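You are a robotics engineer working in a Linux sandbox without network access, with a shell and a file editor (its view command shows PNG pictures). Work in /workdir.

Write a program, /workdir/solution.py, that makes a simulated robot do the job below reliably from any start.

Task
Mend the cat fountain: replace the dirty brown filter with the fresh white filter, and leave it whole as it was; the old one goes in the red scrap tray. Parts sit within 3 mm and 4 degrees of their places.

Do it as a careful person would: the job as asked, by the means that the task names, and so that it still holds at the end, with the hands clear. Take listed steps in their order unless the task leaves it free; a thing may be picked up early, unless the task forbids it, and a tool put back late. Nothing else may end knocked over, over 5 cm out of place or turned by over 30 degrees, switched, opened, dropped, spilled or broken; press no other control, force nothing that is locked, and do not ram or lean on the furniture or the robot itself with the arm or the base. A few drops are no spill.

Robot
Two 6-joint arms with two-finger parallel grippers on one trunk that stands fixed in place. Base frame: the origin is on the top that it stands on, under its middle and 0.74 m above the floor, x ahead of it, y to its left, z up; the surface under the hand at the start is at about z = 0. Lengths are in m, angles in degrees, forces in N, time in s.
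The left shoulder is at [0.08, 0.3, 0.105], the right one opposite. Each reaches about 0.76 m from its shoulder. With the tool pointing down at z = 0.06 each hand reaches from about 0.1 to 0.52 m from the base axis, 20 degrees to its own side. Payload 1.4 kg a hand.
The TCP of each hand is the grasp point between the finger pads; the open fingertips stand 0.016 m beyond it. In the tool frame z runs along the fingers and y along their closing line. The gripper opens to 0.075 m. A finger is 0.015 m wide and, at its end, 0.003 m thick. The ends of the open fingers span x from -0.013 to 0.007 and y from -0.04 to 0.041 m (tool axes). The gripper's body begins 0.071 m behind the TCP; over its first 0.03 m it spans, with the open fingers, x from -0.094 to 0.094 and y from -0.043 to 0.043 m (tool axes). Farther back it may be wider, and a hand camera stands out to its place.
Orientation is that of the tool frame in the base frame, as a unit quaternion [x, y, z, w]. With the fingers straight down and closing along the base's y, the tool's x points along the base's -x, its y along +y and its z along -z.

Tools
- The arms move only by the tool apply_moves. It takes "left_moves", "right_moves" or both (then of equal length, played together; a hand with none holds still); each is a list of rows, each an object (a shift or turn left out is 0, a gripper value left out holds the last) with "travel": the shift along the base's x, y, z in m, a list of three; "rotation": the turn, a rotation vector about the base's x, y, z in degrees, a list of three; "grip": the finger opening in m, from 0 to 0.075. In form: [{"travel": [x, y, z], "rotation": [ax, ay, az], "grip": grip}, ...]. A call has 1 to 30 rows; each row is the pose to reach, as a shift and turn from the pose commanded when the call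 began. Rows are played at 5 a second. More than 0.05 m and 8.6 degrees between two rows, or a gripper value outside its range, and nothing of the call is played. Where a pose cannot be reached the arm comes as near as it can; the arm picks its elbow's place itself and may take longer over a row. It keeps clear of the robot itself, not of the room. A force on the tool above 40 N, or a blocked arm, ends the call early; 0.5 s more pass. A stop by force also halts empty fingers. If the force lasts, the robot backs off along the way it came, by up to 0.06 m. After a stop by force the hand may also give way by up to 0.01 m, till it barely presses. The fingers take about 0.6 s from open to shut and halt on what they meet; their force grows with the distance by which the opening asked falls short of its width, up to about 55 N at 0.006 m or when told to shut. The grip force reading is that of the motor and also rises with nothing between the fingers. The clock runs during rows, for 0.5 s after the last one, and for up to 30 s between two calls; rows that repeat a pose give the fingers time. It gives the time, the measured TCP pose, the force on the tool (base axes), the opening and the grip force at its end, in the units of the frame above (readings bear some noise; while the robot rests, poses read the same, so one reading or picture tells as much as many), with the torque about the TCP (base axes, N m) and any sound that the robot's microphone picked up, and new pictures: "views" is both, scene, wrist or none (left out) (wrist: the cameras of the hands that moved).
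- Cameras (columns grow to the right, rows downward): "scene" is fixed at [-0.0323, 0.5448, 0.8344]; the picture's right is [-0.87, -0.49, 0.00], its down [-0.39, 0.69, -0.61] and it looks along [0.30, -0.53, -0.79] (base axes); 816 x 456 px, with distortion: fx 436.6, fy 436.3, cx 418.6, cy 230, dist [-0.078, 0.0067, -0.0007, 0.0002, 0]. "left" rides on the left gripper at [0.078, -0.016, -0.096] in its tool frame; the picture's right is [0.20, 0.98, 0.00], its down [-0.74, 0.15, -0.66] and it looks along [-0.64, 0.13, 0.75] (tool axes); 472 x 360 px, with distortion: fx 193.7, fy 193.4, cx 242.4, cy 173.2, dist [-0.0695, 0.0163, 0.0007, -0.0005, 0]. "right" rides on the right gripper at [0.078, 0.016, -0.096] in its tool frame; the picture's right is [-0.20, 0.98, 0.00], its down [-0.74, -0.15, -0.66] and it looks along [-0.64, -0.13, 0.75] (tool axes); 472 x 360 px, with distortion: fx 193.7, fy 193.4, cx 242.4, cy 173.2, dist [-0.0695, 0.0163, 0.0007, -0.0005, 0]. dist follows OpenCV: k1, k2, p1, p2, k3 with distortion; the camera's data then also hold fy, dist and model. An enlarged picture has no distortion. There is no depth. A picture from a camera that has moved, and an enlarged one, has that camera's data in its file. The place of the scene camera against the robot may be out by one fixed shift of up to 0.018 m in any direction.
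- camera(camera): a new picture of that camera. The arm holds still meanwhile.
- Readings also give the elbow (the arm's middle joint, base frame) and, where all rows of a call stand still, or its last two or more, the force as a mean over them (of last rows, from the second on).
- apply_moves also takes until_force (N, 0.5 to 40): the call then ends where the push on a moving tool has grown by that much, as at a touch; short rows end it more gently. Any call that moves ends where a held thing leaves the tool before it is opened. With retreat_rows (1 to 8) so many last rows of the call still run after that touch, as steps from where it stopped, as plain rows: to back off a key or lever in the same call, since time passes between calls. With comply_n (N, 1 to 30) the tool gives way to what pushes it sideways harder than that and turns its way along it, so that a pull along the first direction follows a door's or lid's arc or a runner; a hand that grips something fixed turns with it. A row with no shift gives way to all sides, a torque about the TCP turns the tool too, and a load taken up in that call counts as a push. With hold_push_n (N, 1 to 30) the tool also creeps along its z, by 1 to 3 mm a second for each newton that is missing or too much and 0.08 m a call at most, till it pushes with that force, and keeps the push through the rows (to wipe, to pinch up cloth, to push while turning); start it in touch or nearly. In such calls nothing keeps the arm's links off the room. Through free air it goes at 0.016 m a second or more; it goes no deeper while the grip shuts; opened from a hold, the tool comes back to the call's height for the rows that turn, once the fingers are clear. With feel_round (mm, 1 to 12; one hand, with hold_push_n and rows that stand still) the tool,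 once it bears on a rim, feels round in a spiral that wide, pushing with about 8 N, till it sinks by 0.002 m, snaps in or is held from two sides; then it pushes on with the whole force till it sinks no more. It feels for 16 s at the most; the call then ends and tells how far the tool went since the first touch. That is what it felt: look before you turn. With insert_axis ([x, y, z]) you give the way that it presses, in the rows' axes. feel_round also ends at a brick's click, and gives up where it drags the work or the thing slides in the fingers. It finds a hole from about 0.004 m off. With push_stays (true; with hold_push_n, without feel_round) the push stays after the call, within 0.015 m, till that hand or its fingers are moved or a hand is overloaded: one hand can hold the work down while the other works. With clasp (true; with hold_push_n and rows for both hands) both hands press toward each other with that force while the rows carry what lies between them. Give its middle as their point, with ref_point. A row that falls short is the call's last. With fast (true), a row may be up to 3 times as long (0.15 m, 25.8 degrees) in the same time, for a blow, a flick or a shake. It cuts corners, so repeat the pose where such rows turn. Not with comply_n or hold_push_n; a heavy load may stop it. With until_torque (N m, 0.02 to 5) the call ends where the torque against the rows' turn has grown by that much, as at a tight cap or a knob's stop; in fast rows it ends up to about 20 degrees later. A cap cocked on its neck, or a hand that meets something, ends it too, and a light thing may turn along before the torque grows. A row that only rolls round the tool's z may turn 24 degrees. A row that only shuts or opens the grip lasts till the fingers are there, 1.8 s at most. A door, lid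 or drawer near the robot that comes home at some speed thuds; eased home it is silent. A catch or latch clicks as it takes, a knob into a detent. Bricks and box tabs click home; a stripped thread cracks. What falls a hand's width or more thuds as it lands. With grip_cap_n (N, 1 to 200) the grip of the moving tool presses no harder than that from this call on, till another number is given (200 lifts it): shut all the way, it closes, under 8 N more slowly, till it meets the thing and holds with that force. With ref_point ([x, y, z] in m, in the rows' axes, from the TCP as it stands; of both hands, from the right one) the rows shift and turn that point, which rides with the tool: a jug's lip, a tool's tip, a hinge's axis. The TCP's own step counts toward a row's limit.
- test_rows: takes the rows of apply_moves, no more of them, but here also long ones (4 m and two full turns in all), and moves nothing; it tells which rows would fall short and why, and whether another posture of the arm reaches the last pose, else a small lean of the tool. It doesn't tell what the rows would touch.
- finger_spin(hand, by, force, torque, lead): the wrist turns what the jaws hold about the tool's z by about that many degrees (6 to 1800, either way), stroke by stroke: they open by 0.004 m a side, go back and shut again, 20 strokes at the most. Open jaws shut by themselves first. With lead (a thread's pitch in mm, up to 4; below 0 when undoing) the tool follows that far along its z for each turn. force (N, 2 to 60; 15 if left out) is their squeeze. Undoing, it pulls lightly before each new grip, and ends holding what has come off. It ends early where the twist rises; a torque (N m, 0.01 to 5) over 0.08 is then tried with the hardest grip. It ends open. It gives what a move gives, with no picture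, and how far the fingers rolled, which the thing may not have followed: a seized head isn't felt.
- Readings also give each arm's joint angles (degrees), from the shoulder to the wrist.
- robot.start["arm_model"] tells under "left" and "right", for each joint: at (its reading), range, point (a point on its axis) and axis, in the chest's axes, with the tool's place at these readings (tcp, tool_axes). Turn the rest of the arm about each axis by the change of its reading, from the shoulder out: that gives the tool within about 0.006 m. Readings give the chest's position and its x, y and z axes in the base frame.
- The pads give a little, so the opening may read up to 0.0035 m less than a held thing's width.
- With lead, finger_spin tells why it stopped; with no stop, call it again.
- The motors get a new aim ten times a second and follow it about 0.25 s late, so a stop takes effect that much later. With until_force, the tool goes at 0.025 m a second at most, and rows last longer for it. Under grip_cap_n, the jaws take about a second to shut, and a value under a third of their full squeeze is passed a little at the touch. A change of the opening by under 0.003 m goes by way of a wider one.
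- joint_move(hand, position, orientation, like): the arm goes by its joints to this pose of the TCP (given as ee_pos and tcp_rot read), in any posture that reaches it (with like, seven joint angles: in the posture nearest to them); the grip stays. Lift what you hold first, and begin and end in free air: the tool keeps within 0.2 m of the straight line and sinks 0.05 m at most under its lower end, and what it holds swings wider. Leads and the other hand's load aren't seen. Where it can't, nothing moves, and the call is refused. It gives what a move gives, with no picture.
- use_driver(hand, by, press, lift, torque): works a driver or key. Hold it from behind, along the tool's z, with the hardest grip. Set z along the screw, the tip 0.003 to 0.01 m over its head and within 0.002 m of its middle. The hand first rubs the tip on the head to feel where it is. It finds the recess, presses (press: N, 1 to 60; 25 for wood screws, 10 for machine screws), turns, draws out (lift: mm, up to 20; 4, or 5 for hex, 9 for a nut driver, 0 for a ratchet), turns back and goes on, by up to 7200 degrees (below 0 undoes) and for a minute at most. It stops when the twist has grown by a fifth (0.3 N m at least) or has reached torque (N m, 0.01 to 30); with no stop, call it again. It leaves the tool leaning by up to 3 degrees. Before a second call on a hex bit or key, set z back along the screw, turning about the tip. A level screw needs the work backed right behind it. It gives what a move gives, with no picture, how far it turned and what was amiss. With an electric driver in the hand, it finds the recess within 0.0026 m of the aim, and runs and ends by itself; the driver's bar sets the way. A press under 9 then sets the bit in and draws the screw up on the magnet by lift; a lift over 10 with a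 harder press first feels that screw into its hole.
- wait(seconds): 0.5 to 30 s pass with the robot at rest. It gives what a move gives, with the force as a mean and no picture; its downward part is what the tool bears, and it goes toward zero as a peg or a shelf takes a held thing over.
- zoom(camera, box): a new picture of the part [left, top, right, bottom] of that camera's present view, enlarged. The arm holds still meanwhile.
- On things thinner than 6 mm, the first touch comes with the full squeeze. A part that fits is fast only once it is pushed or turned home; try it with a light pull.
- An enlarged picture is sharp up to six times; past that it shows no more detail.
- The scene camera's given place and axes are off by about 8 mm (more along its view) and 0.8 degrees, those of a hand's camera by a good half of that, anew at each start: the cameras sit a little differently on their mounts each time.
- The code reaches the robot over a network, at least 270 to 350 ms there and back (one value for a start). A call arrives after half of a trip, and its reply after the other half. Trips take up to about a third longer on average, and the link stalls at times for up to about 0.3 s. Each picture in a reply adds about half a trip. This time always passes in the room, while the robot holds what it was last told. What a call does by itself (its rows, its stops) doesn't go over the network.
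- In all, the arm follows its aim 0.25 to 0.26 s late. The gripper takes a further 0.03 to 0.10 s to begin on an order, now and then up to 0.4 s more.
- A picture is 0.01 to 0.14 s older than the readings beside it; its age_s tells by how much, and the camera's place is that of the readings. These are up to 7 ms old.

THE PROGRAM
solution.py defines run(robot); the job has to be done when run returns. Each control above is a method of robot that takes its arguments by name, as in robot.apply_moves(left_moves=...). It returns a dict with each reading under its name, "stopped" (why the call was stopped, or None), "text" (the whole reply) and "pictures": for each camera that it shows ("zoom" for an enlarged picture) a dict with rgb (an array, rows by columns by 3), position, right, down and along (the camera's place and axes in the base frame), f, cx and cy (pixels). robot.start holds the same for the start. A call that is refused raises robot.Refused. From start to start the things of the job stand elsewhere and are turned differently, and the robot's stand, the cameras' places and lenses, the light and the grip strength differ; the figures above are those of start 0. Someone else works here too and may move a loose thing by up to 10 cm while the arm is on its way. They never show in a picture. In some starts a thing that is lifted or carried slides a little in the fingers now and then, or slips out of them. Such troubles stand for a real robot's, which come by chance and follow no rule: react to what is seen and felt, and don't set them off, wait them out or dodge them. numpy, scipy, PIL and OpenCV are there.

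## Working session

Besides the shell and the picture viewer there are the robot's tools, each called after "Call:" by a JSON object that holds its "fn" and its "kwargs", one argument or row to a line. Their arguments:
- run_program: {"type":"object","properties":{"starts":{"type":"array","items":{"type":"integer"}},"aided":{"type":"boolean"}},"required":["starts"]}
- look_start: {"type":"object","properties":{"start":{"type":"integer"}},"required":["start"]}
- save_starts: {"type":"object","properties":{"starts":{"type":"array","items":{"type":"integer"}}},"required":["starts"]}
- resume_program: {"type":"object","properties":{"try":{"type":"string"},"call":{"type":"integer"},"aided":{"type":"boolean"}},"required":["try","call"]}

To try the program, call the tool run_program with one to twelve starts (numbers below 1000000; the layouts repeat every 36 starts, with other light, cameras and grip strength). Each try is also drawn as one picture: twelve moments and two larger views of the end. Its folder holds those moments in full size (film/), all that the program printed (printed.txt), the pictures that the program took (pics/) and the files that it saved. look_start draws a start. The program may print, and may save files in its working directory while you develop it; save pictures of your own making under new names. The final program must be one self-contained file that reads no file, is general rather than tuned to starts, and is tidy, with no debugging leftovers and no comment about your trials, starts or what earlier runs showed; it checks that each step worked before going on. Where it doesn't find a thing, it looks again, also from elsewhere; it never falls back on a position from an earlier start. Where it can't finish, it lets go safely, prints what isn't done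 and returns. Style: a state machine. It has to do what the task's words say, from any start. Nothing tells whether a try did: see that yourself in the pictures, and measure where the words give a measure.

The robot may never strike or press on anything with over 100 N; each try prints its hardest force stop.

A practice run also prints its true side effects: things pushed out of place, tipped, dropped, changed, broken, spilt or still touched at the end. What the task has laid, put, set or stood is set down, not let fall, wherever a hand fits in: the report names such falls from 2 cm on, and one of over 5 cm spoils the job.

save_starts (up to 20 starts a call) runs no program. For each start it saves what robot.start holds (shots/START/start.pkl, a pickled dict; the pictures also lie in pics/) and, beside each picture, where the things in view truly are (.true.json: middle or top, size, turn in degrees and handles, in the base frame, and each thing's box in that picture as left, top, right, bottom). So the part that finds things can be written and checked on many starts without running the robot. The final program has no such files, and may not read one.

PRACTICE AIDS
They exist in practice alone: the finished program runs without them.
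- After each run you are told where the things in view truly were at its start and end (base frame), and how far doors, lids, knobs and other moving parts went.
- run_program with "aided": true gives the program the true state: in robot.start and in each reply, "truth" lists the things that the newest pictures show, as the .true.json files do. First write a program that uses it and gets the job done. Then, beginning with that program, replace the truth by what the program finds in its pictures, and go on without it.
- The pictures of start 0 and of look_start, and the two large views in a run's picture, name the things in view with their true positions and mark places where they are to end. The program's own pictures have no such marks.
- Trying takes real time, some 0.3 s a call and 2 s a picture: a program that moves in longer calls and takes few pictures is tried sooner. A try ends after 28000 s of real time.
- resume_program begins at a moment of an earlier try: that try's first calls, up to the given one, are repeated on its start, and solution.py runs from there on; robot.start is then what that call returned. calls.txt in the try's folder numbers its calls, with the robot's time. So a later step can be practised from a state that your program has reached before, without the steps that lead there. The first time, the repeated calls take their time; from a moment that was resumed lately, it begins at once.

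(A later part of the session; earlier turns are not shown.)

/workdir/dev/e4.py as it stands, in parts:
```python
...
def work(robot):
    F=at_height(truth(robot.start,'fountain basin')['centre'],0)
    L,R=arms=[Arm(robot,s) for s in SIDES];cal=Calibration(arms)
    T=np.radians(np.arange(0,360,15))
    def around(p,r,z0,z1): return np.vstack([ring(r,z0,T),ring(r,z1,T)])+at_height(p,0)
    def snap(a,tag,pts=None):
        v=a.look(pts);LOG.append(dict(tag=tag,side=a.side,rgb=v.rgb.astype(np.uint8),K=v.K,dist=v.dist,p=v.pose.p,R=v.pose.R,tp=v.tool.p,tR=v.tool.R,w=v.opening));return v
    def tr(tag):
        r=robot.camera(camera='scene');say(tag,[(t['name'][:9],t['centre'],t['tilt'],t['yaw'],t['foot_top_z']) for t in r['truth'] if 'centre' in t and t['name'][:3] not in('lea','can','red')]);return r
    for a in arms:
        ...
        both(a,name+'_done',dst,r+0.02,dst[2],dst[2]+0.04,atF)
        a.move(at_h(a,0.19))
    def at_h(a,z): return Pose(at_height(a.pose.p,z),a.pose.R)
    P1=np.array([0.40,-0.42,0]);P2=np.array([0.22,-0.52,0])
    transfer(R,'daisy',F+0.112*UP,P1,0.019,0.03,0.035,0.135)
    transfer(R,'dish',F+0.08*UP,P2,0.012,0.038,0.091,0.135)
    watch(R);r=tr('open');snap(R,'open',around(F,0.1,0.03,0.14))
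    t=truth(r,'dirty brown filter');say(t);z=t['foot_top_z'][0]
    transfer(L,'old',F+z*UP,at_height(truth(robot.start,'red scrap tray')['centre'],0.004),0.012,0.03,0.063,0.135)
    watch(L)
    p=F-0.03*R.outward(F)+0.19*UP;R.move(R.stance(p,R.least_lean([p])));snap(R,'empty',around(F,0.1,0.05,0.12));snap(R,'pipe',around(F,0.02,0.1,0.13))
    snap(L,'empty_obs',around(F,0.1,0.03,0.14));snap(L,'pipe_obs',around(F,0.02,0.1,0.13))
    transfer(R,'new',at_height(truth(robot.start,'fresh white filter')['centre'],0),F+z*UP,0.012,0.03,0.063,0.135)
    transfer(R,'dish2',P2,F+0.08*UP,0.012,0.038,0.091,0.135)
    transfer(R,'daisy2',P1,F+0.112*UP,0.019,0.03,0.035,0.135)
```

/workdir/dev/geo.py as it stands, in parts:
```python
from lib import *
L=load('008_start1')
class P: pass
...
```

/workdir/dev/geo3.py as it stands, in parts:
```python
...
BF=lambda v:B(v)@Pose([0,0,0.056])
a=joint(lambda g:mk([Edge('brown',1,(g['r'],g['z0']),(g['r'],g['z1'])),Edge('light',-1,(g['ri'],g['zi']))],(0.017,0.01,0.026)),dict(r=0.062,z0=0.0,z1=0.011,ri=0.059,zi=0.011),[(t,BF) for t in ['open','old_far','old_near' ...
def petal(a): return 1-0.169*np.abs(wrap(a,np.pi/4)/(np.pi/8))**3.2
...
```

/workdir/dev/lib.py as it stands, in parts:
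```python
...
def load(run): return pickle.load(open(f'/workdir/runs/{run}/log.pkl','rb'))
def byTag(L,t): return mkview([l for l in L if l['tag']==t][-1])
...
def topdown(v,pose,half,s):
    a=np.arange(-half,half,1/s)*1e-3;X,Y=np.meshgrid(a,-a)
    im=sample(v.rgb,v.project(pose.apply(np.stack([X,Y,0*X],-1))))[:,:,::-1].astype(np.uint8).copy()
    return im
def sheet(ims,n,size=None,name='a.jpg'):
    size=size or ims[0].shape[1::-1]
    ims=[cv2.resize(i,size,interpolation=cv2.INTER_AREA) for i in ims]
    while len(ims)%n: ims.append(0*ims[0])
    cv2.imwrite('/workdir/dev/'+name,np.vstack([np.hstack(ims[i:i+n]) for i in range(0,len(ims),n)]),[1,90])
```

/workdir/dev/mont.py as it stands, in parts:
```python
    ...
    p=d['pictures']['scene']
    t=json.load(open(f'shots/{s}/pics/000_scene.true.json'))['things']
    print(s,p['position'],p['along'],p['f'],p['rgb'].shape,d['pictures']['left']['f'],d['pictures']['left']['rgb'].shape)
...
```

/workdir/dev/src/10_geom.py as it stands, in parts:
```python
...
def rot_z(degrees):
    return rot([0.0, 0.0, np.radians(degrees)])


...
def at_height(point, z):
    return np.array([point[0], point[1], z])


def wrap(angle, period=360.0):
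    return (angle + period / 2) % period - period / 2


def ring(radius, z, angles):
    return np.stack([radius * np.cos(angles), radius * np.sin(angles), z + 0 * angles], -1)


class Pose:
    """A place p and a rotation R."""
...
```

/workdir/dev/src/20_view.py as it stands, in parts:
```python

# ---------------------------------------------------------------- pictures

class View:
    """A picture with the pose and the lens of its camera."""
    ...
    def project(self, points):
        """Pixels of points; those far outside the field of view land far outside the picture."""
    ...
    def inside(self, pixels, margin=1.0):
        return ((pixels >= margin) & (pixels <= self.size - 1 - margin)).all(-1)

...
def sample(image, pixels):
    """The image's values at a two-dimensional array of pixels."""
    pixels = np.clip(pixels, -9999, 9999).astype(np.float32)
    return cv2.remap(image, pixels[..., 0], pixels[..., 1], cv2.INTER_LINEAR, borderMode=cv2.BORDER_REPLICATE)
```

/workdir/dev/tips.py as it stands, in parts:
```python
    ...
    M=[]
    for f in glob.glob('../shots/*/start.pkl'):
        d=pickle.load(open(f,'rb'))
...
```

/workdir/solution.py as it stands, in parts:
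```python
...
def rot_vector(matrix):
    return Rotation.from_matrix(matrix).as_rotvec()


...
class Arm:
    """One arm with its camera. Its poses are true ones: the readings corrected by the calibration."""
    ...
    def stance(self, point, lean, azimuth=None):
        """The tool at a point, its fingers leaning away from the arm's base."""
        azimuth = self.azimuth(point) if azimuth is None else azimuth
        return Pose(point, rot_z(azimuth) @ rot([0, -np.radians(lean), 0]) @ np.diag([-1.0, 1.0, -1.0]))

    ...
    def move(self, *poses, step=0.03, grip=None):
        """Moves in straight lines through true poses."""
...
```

View /workdir/dev/a.jpg

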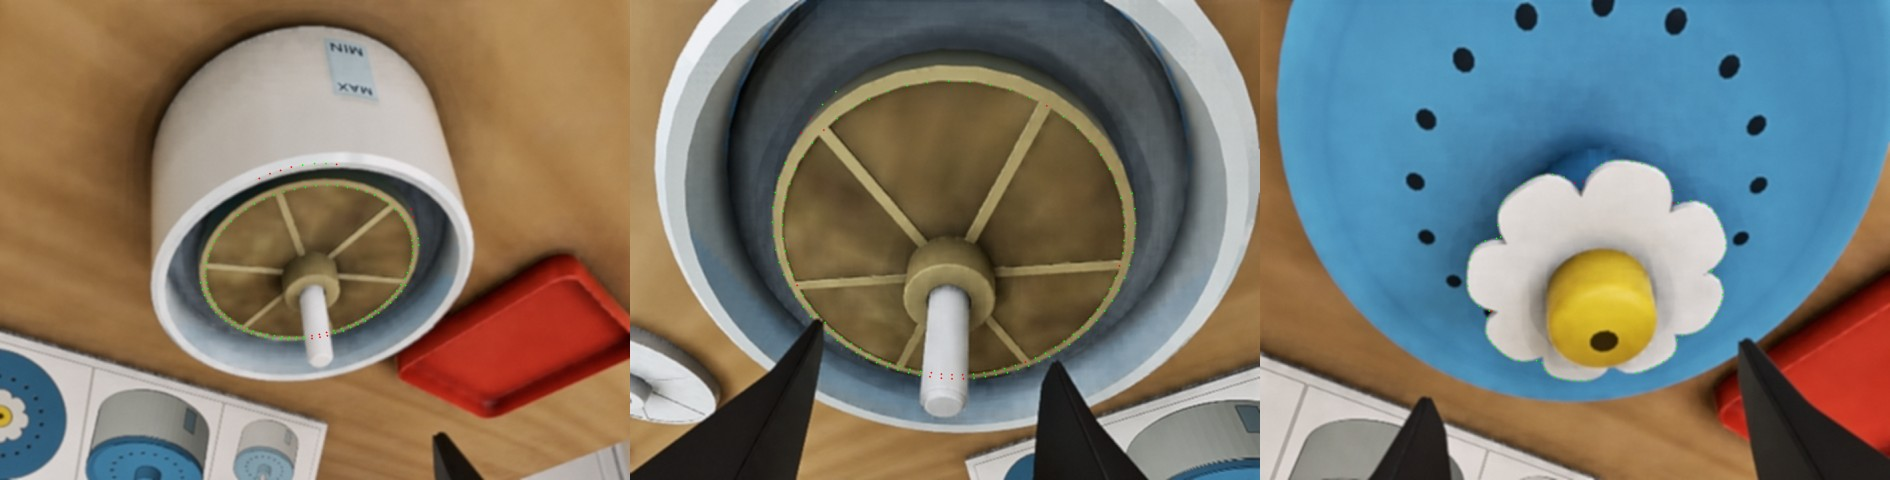

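```bash
cd /workdir/dev; cat > col.py <<'E'
from lib import *
import json
S={}
T=np.radians(np.arange(0,360,10))
for f in sorted(glob.glob('../shots/*/start.pkl')):
    d=pickle.load(open(f,'rb'));th={t['name']:t for t in json.load(open(f.replace('start.pkl','pics/000_scene.true.json')))['things']}
    for c in ('scene','left','right'):
        v=View(d['pictures'][c])
        F=at_height(th['fountain basin']['centre'],0)
        for n,pts in dict(blue=F+ring(0.07,0.09,T),white=at_height(th['fresh white filter']['centre'],0)+ring(0.035,0.012,T),red=at_height(th['red scrap tray']['centre'],0)+ring(0.04,0.004,T),wood=np.vstack([ring(0.12,0,T)+[0.3,s*0.42,0] for s in(-1,1)]),yellow=F+ring(0.004,0.138,T)).items():
            px=v.project(pts);ok=v.inside(px,2)
            if ok.sum()<10: continue
            col=sample(v.rgb,px[ok][None])[0];col=col[col.max(1)>60]
            if len(col)<10: continue
            S.setdefault((n,c=='scene'),[]).append(np.median(col,0))
for k,a in sorted(S.items()):
    a=np.array(a);hsv=cv2.cvtColor(a[None].astype(np.float32),cv2.COLOR_RGB2HSV)[0]
    if k[0]=='red':hsv[:,0]=wrap(hsv[:,0])
    print(k,len(a),'H',np.percentile(hsv[:,0],[0,10,50,90,100]),'S',100*np.percentile(hsv[:,1],[0,10,50,90,100]),'V',np.percentile(hsv[:,2],[0,10,50,90,100]))
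L=load('008_start1')
for t,F in (('old_near',[0.305,-0.002,0.065]),('old_done',[0.33,0.283,0.015]),('open',[0.307,0.001,0.065])):
    v=byTag(L,t);col=sample(v.rgb,v.project(np.vstack([ring(r,0,T)+F for r in(0.03,0.04,0.05)]))[None]);hsv=cv2.cvtColor(col,cv2.COLOR_RGB2HSV)[0]
    print(t,np.percentile(hsv*[1,100,1],[10,50,90],axis=0).T.tolist())
    hsv=cv2.cvtColor(v.rgb,cv2.COLOR_RGB2HSV).reshape(-1,3);m=(hsv[:,0]>20)&(hsv[:,0]<50)&(hsv[:,1]>0.4)&(hsv[:,2]>140);print('  wood',np.percentile(hsv[m]*[1,100,1],[10,50,90],axis=0).T.round(1).tolist())
# table edges from the scene cameras
ims=[]
for s in (1,2,3,6,9,12,18,27,31,32,34,35):
    d=pickle.load(open(f'../shots/{s}/start.pkl','rb'));v=View(d['pictures']['scene'])
    im=topdown(v,Pose([0.3,0,0],rot_z(-90)),900,0.26)[100:370].copy()
    for y in(-0.7,0.7):cv2.line(im,(int((0.9-y)*260),0),(int((0.9-y)*260),400),(0,255,0))
    for x in(-0.1,0.7):cv2.line(im,(0,int((1.2-x)*260)-100),(999,int((1.2-x)*260)-100),(0,255,0))
    ims.append(im)
sheet(ims,4)
E
python3 col.py
```

```text
('blue', False) 2 H [199.3 199.6 200.7 201.7 202. ] S [63.9 63.9 64.2 64.5 64.5] V [109.2 113.2 129.1 145.  149. ]
('blue', True) 35 H [ 26.4 197.3 201.  203.3 220.7] S [19.1 41.8 57.2 62.5 66.4] V [ 94.4 145.8 180.4 205.4 225.5]
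('red', False) 15 H [3.6 4.3 5.9 7.1 7.3] S [62.  72.  75.4 82.2 84.3] V [158.  170.2 198.6 212.1 220.8]
('red', True) 35 H [-134.3    5.7    6.5    7.2    7.9] S [ 0.3 74.  84.3 86.8 88.4] V [139.1 152.6 181.5 205.9 223.3]
('white', False) 18 H [ 21.2  40.4 107.2 194.9 202.2] S [0.1 1.  2.4 5.  7.2] V [187.5 201.9 227.5 252.5 254.8]
('white', True) 35 H [ 16.   30.5  71.4 232.8 356.3] S [ 0.5  0.9  2.  11.3 52.3] V [140.  186.6 222.2 239.6 251.3]
('wood', False) 69 H [ 6.8 29.  32.4 35.4 36.9] S [43.9 51.5 57.9 62.2 77.1] V [117.5 148.9 168.8 191.9 214.1]
('wood', True) 35 H [28.5 30.1 32.5 34.3 38.7] S [39.9 51.4 57.1 59.9 65.1] V [127.9 146.5 168.5 192.3 196.1]
('yellow', False) 2 H [ 48.5  54.4  78.  101.5 107.4] S [ 4.1 11.6 41.7 71.9 79.4] V [112.  119.1 147.5 176.  183.1]
('yellow', True) 35 H [ 30.3  39.5  51.2 152.3 208.8] S [ 0.9 15.8 56.2 74.9 81.5] V [105.4 135.6 196.6 233.6 253.9]
old_near [[37.25054588317871, 39.245412826538086, 44.08643417358398], [36.38771802186966, 51.064541935920715, 54.868894815444946], [87.708203125, 105.3984375, 148.807421875]]
  wood [[33.3, 35.0, 36.5], [42.5, 48.8, 55.0], [147.0, 166.0, 177.0]]
old_done [[35.75224838256836, 37.697866439819336, 42.66164627075195], [42.33945518732071, 52.0391583442688, 56.48461401462555], [87.8001953125, 109.072265625, 140.06992187499998]]
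  wood [[31.9, 33.4, 34.8], [50.9, 54.0, 57.5], [144.0, 154.0, 164.0]]
open [[34.36249198913574, 36.63018035888672, 39.76183166503906], [39.83206748962402, 52.166566252708435, 55.93611001968384], [93.6021484375, 115.236328125, 149.30878906249998]]
  wood [[30.7, 32.4, 34.1], [50.0, 54.1, 57.3], [146.0, 161.0, 175.0]]
```

View /workdir/dev/a.jpg

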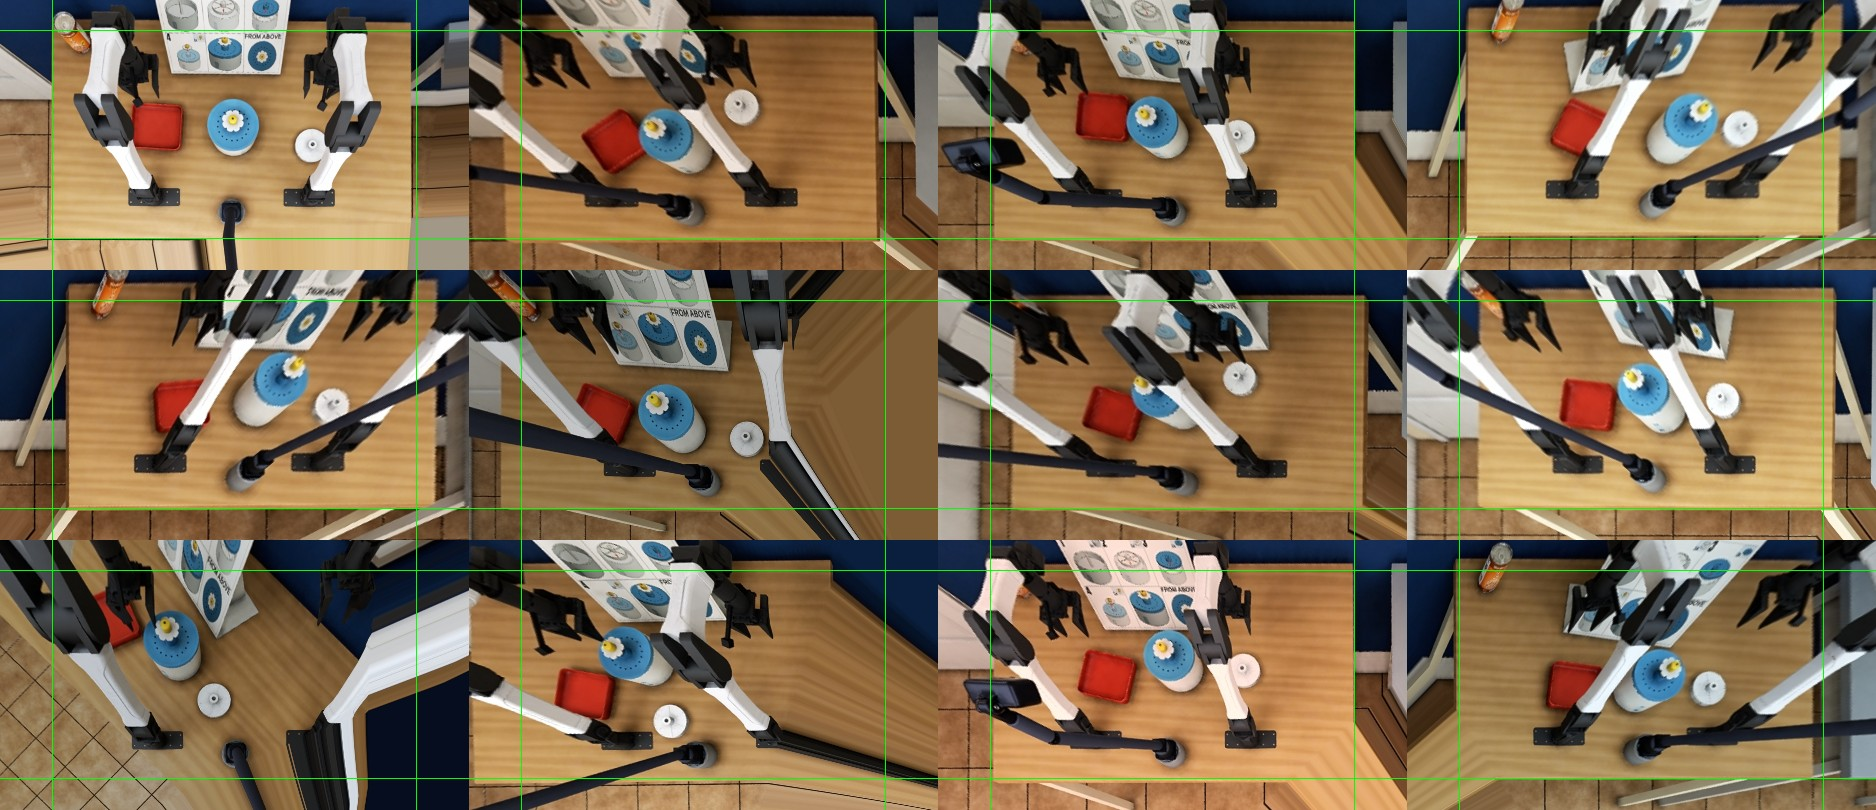

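```bash
cd /workdir; cat > dev/e5.py <<'E'
def run(robot):
    a=Arm(robot,'right');first=True
    a.move(a.stance(a.base+[0.25,0,0.2],17))
    for z in (0.03,0.1,0.19):
      for lean in (5,15,30):
        out=[]
        for r in (0.2,0.18,0.16,0.14,0.12,0.1):
            ps=[a.stance(a.base+[0.25,0,z],max(lean,15)),a.stance(a.base+[r,0,z],lean)]
            rows=[{'travel':(p.p-a.command.p).tolist(),'rotation':np.degrees(rot_vector(p.R@a.command.R.T)).tolist()} for p in ps]
            t=robot.test_rows(right_moves=rows)
            if first: print({k:v for k,v in t.items()});first=False
            if 'short' in t['text'] and 'no row' not in t['text'].lower(): out.append('%.2f: %s'%(r,t['text'][:150].replace('\n',' ')));break
        print(z,lean,out)
E
cat dev/src/*.py dev/e5.py > solution.py
```

```text
(no output)
```

Call:
{"fn": "run_program", "kwargs": {
  "starts": [1]
}}

```text
start 1: the program ran to its end; ended at 15 s after 34 calls; force stops 0; side effects: none; picture: runs/009_start1/film.png
truly, at the start (base frame, m): fountain basin middle [0.306, -0.006, 0.063], turned -64.0 degrees; fresh white filter middle [0.26, -0.307, 0.013], turned 177.0 degrees; blue fountain dish middle [0.306, -0.006, 0.095], turned -64.0 degrees; daisy spout middle [0.306, -0.006, 0.13], turned -64.0 degrees; scrap tray top [0.326, 0.287, 0.004], turned -93.0 degrees; red scrap tray middle [0.326, 0.287, 0.013], turned -93.0 degrees; leaflet middle [0.634, 0.024, 0.133], turned -90.0 degrees; can of pet food middle [0.65, 0.58, 0.055], turned -82.0 degrees
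truly, at the end (base frame, m): fountain basin middle [0.306, -0.006, 0.063], turned -64.0 degrees; fresh white filter middle [0.26, -0.307, 0.013], turned 177.0 degrees; blue fountain dish middle [0.306, -0.006, 0.095], turned -64.0 degrees; daisy spout middle [0.306, -0.006, 0.13], turned -64.0 degrees; scrap tray top [0.326, 0.287, 0.004], turned -93.0 degrees; red scrap tray middle [0.326, 0.287, 0.013], turned -93.0 degrees; leaflet middle [0.634, 0.024, 0.133], turned -90.0 degrees; can of pet food middle [0.65, 0.58, 0.055], turned -82.0 degrees
{'stopped': None, 'text': 'every row is in reach', 'every row is in reach': '', 'pictures': {}}
0.03 5 ["0.16: right hand would fall short: row 2 (row 2: the arm would meet the robot's body; short by 0.015 m and 2.0 degrees; no clear posture reaches the last po"]
0.03 15 ["0.18: right hand would fall short: row 2 (row 2: the arm would meet the robot's body; short by 0.015 m and 0.0 degrees; no clear posture reaches the last po"]
0.03 30 ["0.20: right hand would fall short: row 2 (row 2: the arm would meet the robot's body; short by 0.008 m and 0.0 degrees; no clear posture reaches the last po"]
0.1 5 ["0.10: right hand would fall short: row 2 (row 2: the arm would meet the robot's body; short by 0.017 m and 1.0 degrees; no clear posture reaches the last po"]
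0.1 15 ["0.14: right hand would fall short: row 2 (row 2: the arm would meet the robot's body; short by 0.006 m and 0.0 degrees; no clear posture reaches the last po"]
0.1 30 ["0.18: right hand would fall short: row 2 (row 2: the arm would meet the robot's body; short by 0.01 m and 0.0 degrees; no clear posture reaches the last pos"]
0.19 5 ['0.16: right hand would fall short: row 2 (row 2: joint 4 at its end (1 is at the shoulder); short by 0.005 m and 1.0 degrees; no clear posture reaches the l']
0.19 15 ['0.10: right hand would fall short: row 2 (row 2: joint 4 at its end (1 is at the shoulder); short by 0.011 m and 0.0 degrees; no clear posture reaches the l']
0.19 30 []
```

```bash
cd /workdir; ls; ls dev dev/src runs; cat dev/src/10_geom.py dev/src/20_view.py dev/src/30_tmp.py
```

```text
dev
pics
runs
shots
solution.py
start0
dev:
a.jpg
arm0.py
cal.pkl
cal.py
cal2.py
cal3.py
col.py
e1.py
e2.py
e3.py
e4.py
e5.py
geo.py
geo2.py
geo3.py
kin.py
lib.py
list.txt
m0.jpg
m1.jpg
m2.jpg
mont.py
prof.py
sheet.py
src
tips.py
vis0.py

dev/src:
10_geom.py
20_view.py
30_tmp.py
32_fit.py
40_arm.py
50_calib.py

runs:
002_start1
004_start1
005_start1
006_start1
006_start3
007_start1
007_start11
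007_start3
008_start1
009_start1
import cv2
import numpy as np
from scipy import ndimage
from scipy.optimize import least_squares
from scipy.spatial.transform import Rotation

UP = np.array([0.0, 0.0, 1.0])
SIDES = ("left", "right")


# ---------------------------------------------------------------- geometry

def rot(vector):
    """Rotation matrix of a rotation vector in radians."""
    return cv2.Rodrigues(np.asarray(vector, float))[0]


def rot_z(degrees):
    return rot([0.0, 0.0, np.radians(degrees)])


def rot_vector(matrix):
    return Rotation.from_matrix(matrix).as_rotvec()


def unit(vector):
    return vector / np.linalg.norm(vector, axis=-1, keepdims=True)


def norm(vector):
    return float(np.linalg.norm(vector))


def at_height(point, z):
    return np.array([point[0], point[1], z])


def wrap(angle, period=360.0):
    return (angle + period / 2) % period - period / 2


def ring(radius, z, angles):
    return np.stack([radius * np.cos(angles), radius * np.sin(angles), z + 0 * angles], -1)


class Pose:
    """A place p and a rotation R."""

    def __init__(self, p, R=None):
        self.p = np.array(p, float)
        self.R = np.eye(3) if R is None else np.array(R, float)

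    def __matmul__(self, other):
        return Pose(self.p + self.R @ other.p, self.R @ other.R)

    def inverse(self):
        return Pose(-self.R.T @ self.p, self.R.T)

    def apply(self, points):
        return np.asarray(points) @ self.R.T + self.p

    def shifted(self, by):
        return Pose(self.p + by, self.R)

    def toward(self, other, share):
        turn = rot(share * rot_vector(other.R @ self.R.T))
        return Pose(self.p + share * (other.p - self.p), turn @ self.R)

    @property
    def tilt(self):
        return float(np.degrees(np.arccos(np.clip(self.R[2, 2], -1, 1))))

    @property
    def yaw(self):
        return float(np.degrees(np.arctan2(self.R[1, 0] - self.R[0, 1], self.R[0, 0] + self.R[1, 1])))


class Chain:
    """The kinematics of one arm, in the degrees of its six joints."""

    JOINTS = [0, 1, 3, 4, 5, 6]

    def __init__(self, model, chest):
        self.zero = np.array(model["at"])[self.JOINTS]
        self.limits = np.array(model["range"])[self.JOINTS]
        self.points = np.array(model["point"])[self.JOINTS] + chest
        self.axes = unit(np.array(model["axis"])[self.JOINTS])
        axes = Rotation.from_matrix(np.array(model["tool_axes"]).T).as_matrix()
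        self.tool = Pose(np.array(model["tcp"]) + chest, axes)

    def frames(self, q):
        """The tool's pose, and a point and the axis of each joint."""
        R, t, points, axes = np.eye(3), np.zeros(3), [], []
        for point, axis, angle in zip(self.points, self.axes, np.radians(q - self.zero)):
            points.append(R @ point + t)
            axes.append(R @ axis)
            turn = rot(axis * angle)
            t, R = t + R @ (point - turn @ point), R @ turn
        return Pose(t, R) @ self.tool, np.array(points), np.array(axes)

    def forward(self, q):
        return self.frames(q)[0]

    def jacobian(self, q):
        """Shift and turn of the tool for a radian of each joint."""
        tool, points, axes = self.frames(q)
        return tool, np.cross(axes, tool.p - points).T, axes.T

    def inverse(self, pose, q):
        """The joints nearest to q that give the pose, and whether they do."""
        q = np.array(q, float)
        for _ in range(40):
            tool, shift, turn = self.jacobian(q)
            miss = np.r_[pose.p - tool.p, 0.2 * rot_vector(pose.R @ tool.R.T)]
            if norm(miss) < 2e-5:
                return q, True
            J = np.vstack([shift, 0.2 * turn])
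            step = np.degrees(np.linalg.solve(J.T @ J + 1e-5 * np.eye(6), J.T @ miss))
            q += step * min(1.0, 20.0 / np.abs(step).max())
        return q, False


# ---------------------------------------------------------------- pictures

class View:
    """A picture with the pose and the lens of its camera."""

    def __init__(self, picture):
        self.rgb = np.asarray(picture["rgb"]).astype(np.float32)
        axes = np.array([picture["right"], picture["down"], picture["along"]]).T
        self.pose = Pose(picture["position"], Rotation.from_matrix(axes).as_matrix())
        self.f = picture["f"]
        self.K = np.array([[self.f, 0, picture["cx"]], [0, picture.get("fy", self.f), picture["cy"]], [0, 0, 1.0]])
        self.dist = np.array(picture.get("dist", np.zeros(5)), float)
        self.size = np.array(self.rgb.shape[1::-1])
        self.tool, self.opening, self.q = None, 0.0, None
        self.cache = {}

    def project(self, points):
        """Pixels of points; those far outside the field of view land far outside the picture."""
        c = (points - self.pose.p) @ self.pose.R
        x, y = (c[..., i] / np.maximum(c[..., 2], 1e-4) for i in (0, 1))
        r2 = np.minimum(x * x + y * y, 4.0)
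        k1, k2, p1, p2, k3 = self.dist
        gain = 1 + r2 * (k1 + r2 * (k2 + r2 * k3))
        xs, ys = np.clip(x, -2, 2), np.clip(y, -2, 2)
        u = x * gain + 2 * p1 * xs * ys + p2 * (r2 + 2 * xs * xs)
        v = y * gain + 2 * p2 * xs * ys + p1 * (r2 + 2 * ys * ys)
        return np.stack([self.K[0, 0] * u + self.K[0, 2], self.K[1, 1] * v + self.K[1, 2]], -1)

    def rays(self, pixels):
        flat = cv2.undistortPoints(np.array(pixels, float).reshape(-1, 1, 2), self.K, self.dist).reshape(-1, 2)
        return np.c_[flat, np.ones(len(flat))] @ self.pose.R.T

    def on_plane(self, pixels, plane):
        """Where the pixels' rays meet the xy plane of a pose, in that pose's axes."""
        eye, rays = plane.inverse().apply(self.pose.p), self.rays(pixels) @ plane.R
        return eye - rays * (eye[2] / rays[:, 2:])

    def inside(self, pixels, margin=1.0):
        return ((pixels >= margin) & (pixels <= self.size - 1 - margin)).all(-1)

    def scale(self, point):
        """Pixels to a metre at the point."""
        return self.f / max((point - self.pose.p) @ self.pose.R[:, 2], 0.02)

    def channel(self, name):
        if name not in self.cache:
            self.cache[name] = np.ascontiguousarray(channel(self, name))
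        return self.cache[name]

    def gripper(self):
        """Where the picture shows the black grippers, with a margin."""
        if "gripper" not in self.cache:
            high, low = self.rgb.max(2), self.rgb.min(2)
            dark = ((high < 62) & (high - low < 16)).astype(np.uint8)
            dark = cv2.morphologyEx(dark, cv2.MORPH_OPEN, np.ones((3, 3), np.uint8))
            self.cache["gripper"] = cv2.dilate(dark, np.ones((7, 7), np.uint8)).astype(np.float32)
        return self.cache["gripper"]


def sample(image, pixels):
    """The image's values at a two-dimensional array of pixels."""
    pixels = np.clip(pixels, -9999, 9999).astype(np.float32)
    return cv2.remap(image, pixels[..., 0], pixels[..., 1], cv2.INTER_LINEAR, borderMode=cv2.BORDER_REPLICATE)

class DISH: seat=0.08;period=20
HOLE_RING, HOLE_Z = 0.0548, 0.009
def dish_holes(view):
    b, r = view.rgb[..., 2], view.rgb[..., 0]
    blue = ((b > 1.35 * r + 10) & (b > 80)).astype(np.uint8)
    n, lab, st, cen = cv2.connectedComponentsWithStats(1 - blue, connectivity=4)
    out = []
    for i in range(1, n):
        x, y, w, h, a = st[i]
        if a < 2 or a > 900 or x < 3 or y < 3 or x + w > b.shape[1] - 3 or y + h > b.shape[0] - 3: continue
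        sub = b[y-2:y+h+2, x-2:x+w+2]; m = lab[y-2:y+h+2, x-2:x+w+2] == i
        bg = np.median(sub[~m])
        if sub[m].min() > 0.6 * bg: continue
        wt = np.clip(bg * 0.9 - sub, 0, None)
        yy, xx = np.mgrid[y-2:y+h+2, x-2:x+w+2]
        out.append([(wt * xx).sum() / wt.sum(), (wt * yy).sum() / wt.sum()])
    return np.array(out)
def fit_dish(view, guess):
    uv = dish_holes(view)
    P = view.on_plane(uv, guess.shifted(HOLE_Z*UP))[:, :2]
    best = None; rng = np.random.default_rng(0)
    for _ in range(200):
        s = P[rng.choice(len(P), 3, replace=False)]
        try: c = np.linalg.solve(np.c_[2*s, np.ones(3)], (s**2).sum(1))
        except Exception: continue
        r = np.sqrt(c[2] + c[0]**2 + c[1]**2)
        if not 0.04 < r < 0.07: continue
        inl = np.abs(np.linalg.norm(P - c[:2], axis=1) - r) < 0.004
        if best is None or inl.sum() > best[0].sum(): best = (inl, c[:2])
    inl, c = best; P = P[inl]; uv = uv[inl]
    a = np.arctan2(*(P - c).T[::-1]); o = np.argsort(a); a = a[o]; uv = uv[o]
    gap = np.diff(np.r_[a, a[0] + 2*np.pi]); s = (np.argmax(gap) + 1) % len(a); a = np.roll(a, -s); uv = np.roll(uv, -s, 0)
    k = np.r_[0, np.cumsum(np.round((np.diff(a) % (2*np.pi)) / np.radians(20)))]
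    M = ring(HOLE_RING, HOLE_Z, k*np.radians(20))
    g = guess @ Pose(np.r_[c,0], rot_z(np.degrees(a[0])))
    f = lambda x: (view.project(Pose(g.p+x[:3], rot(x[3:])@g.R).apply(M)) - uv).ravel()
    s = least_squares(f, np.zeros(6), loss='soft_l1', f_scale=0.3)
    return Pose(g.p+s.x[:3], rot(s.x[3:])@g.R)
```

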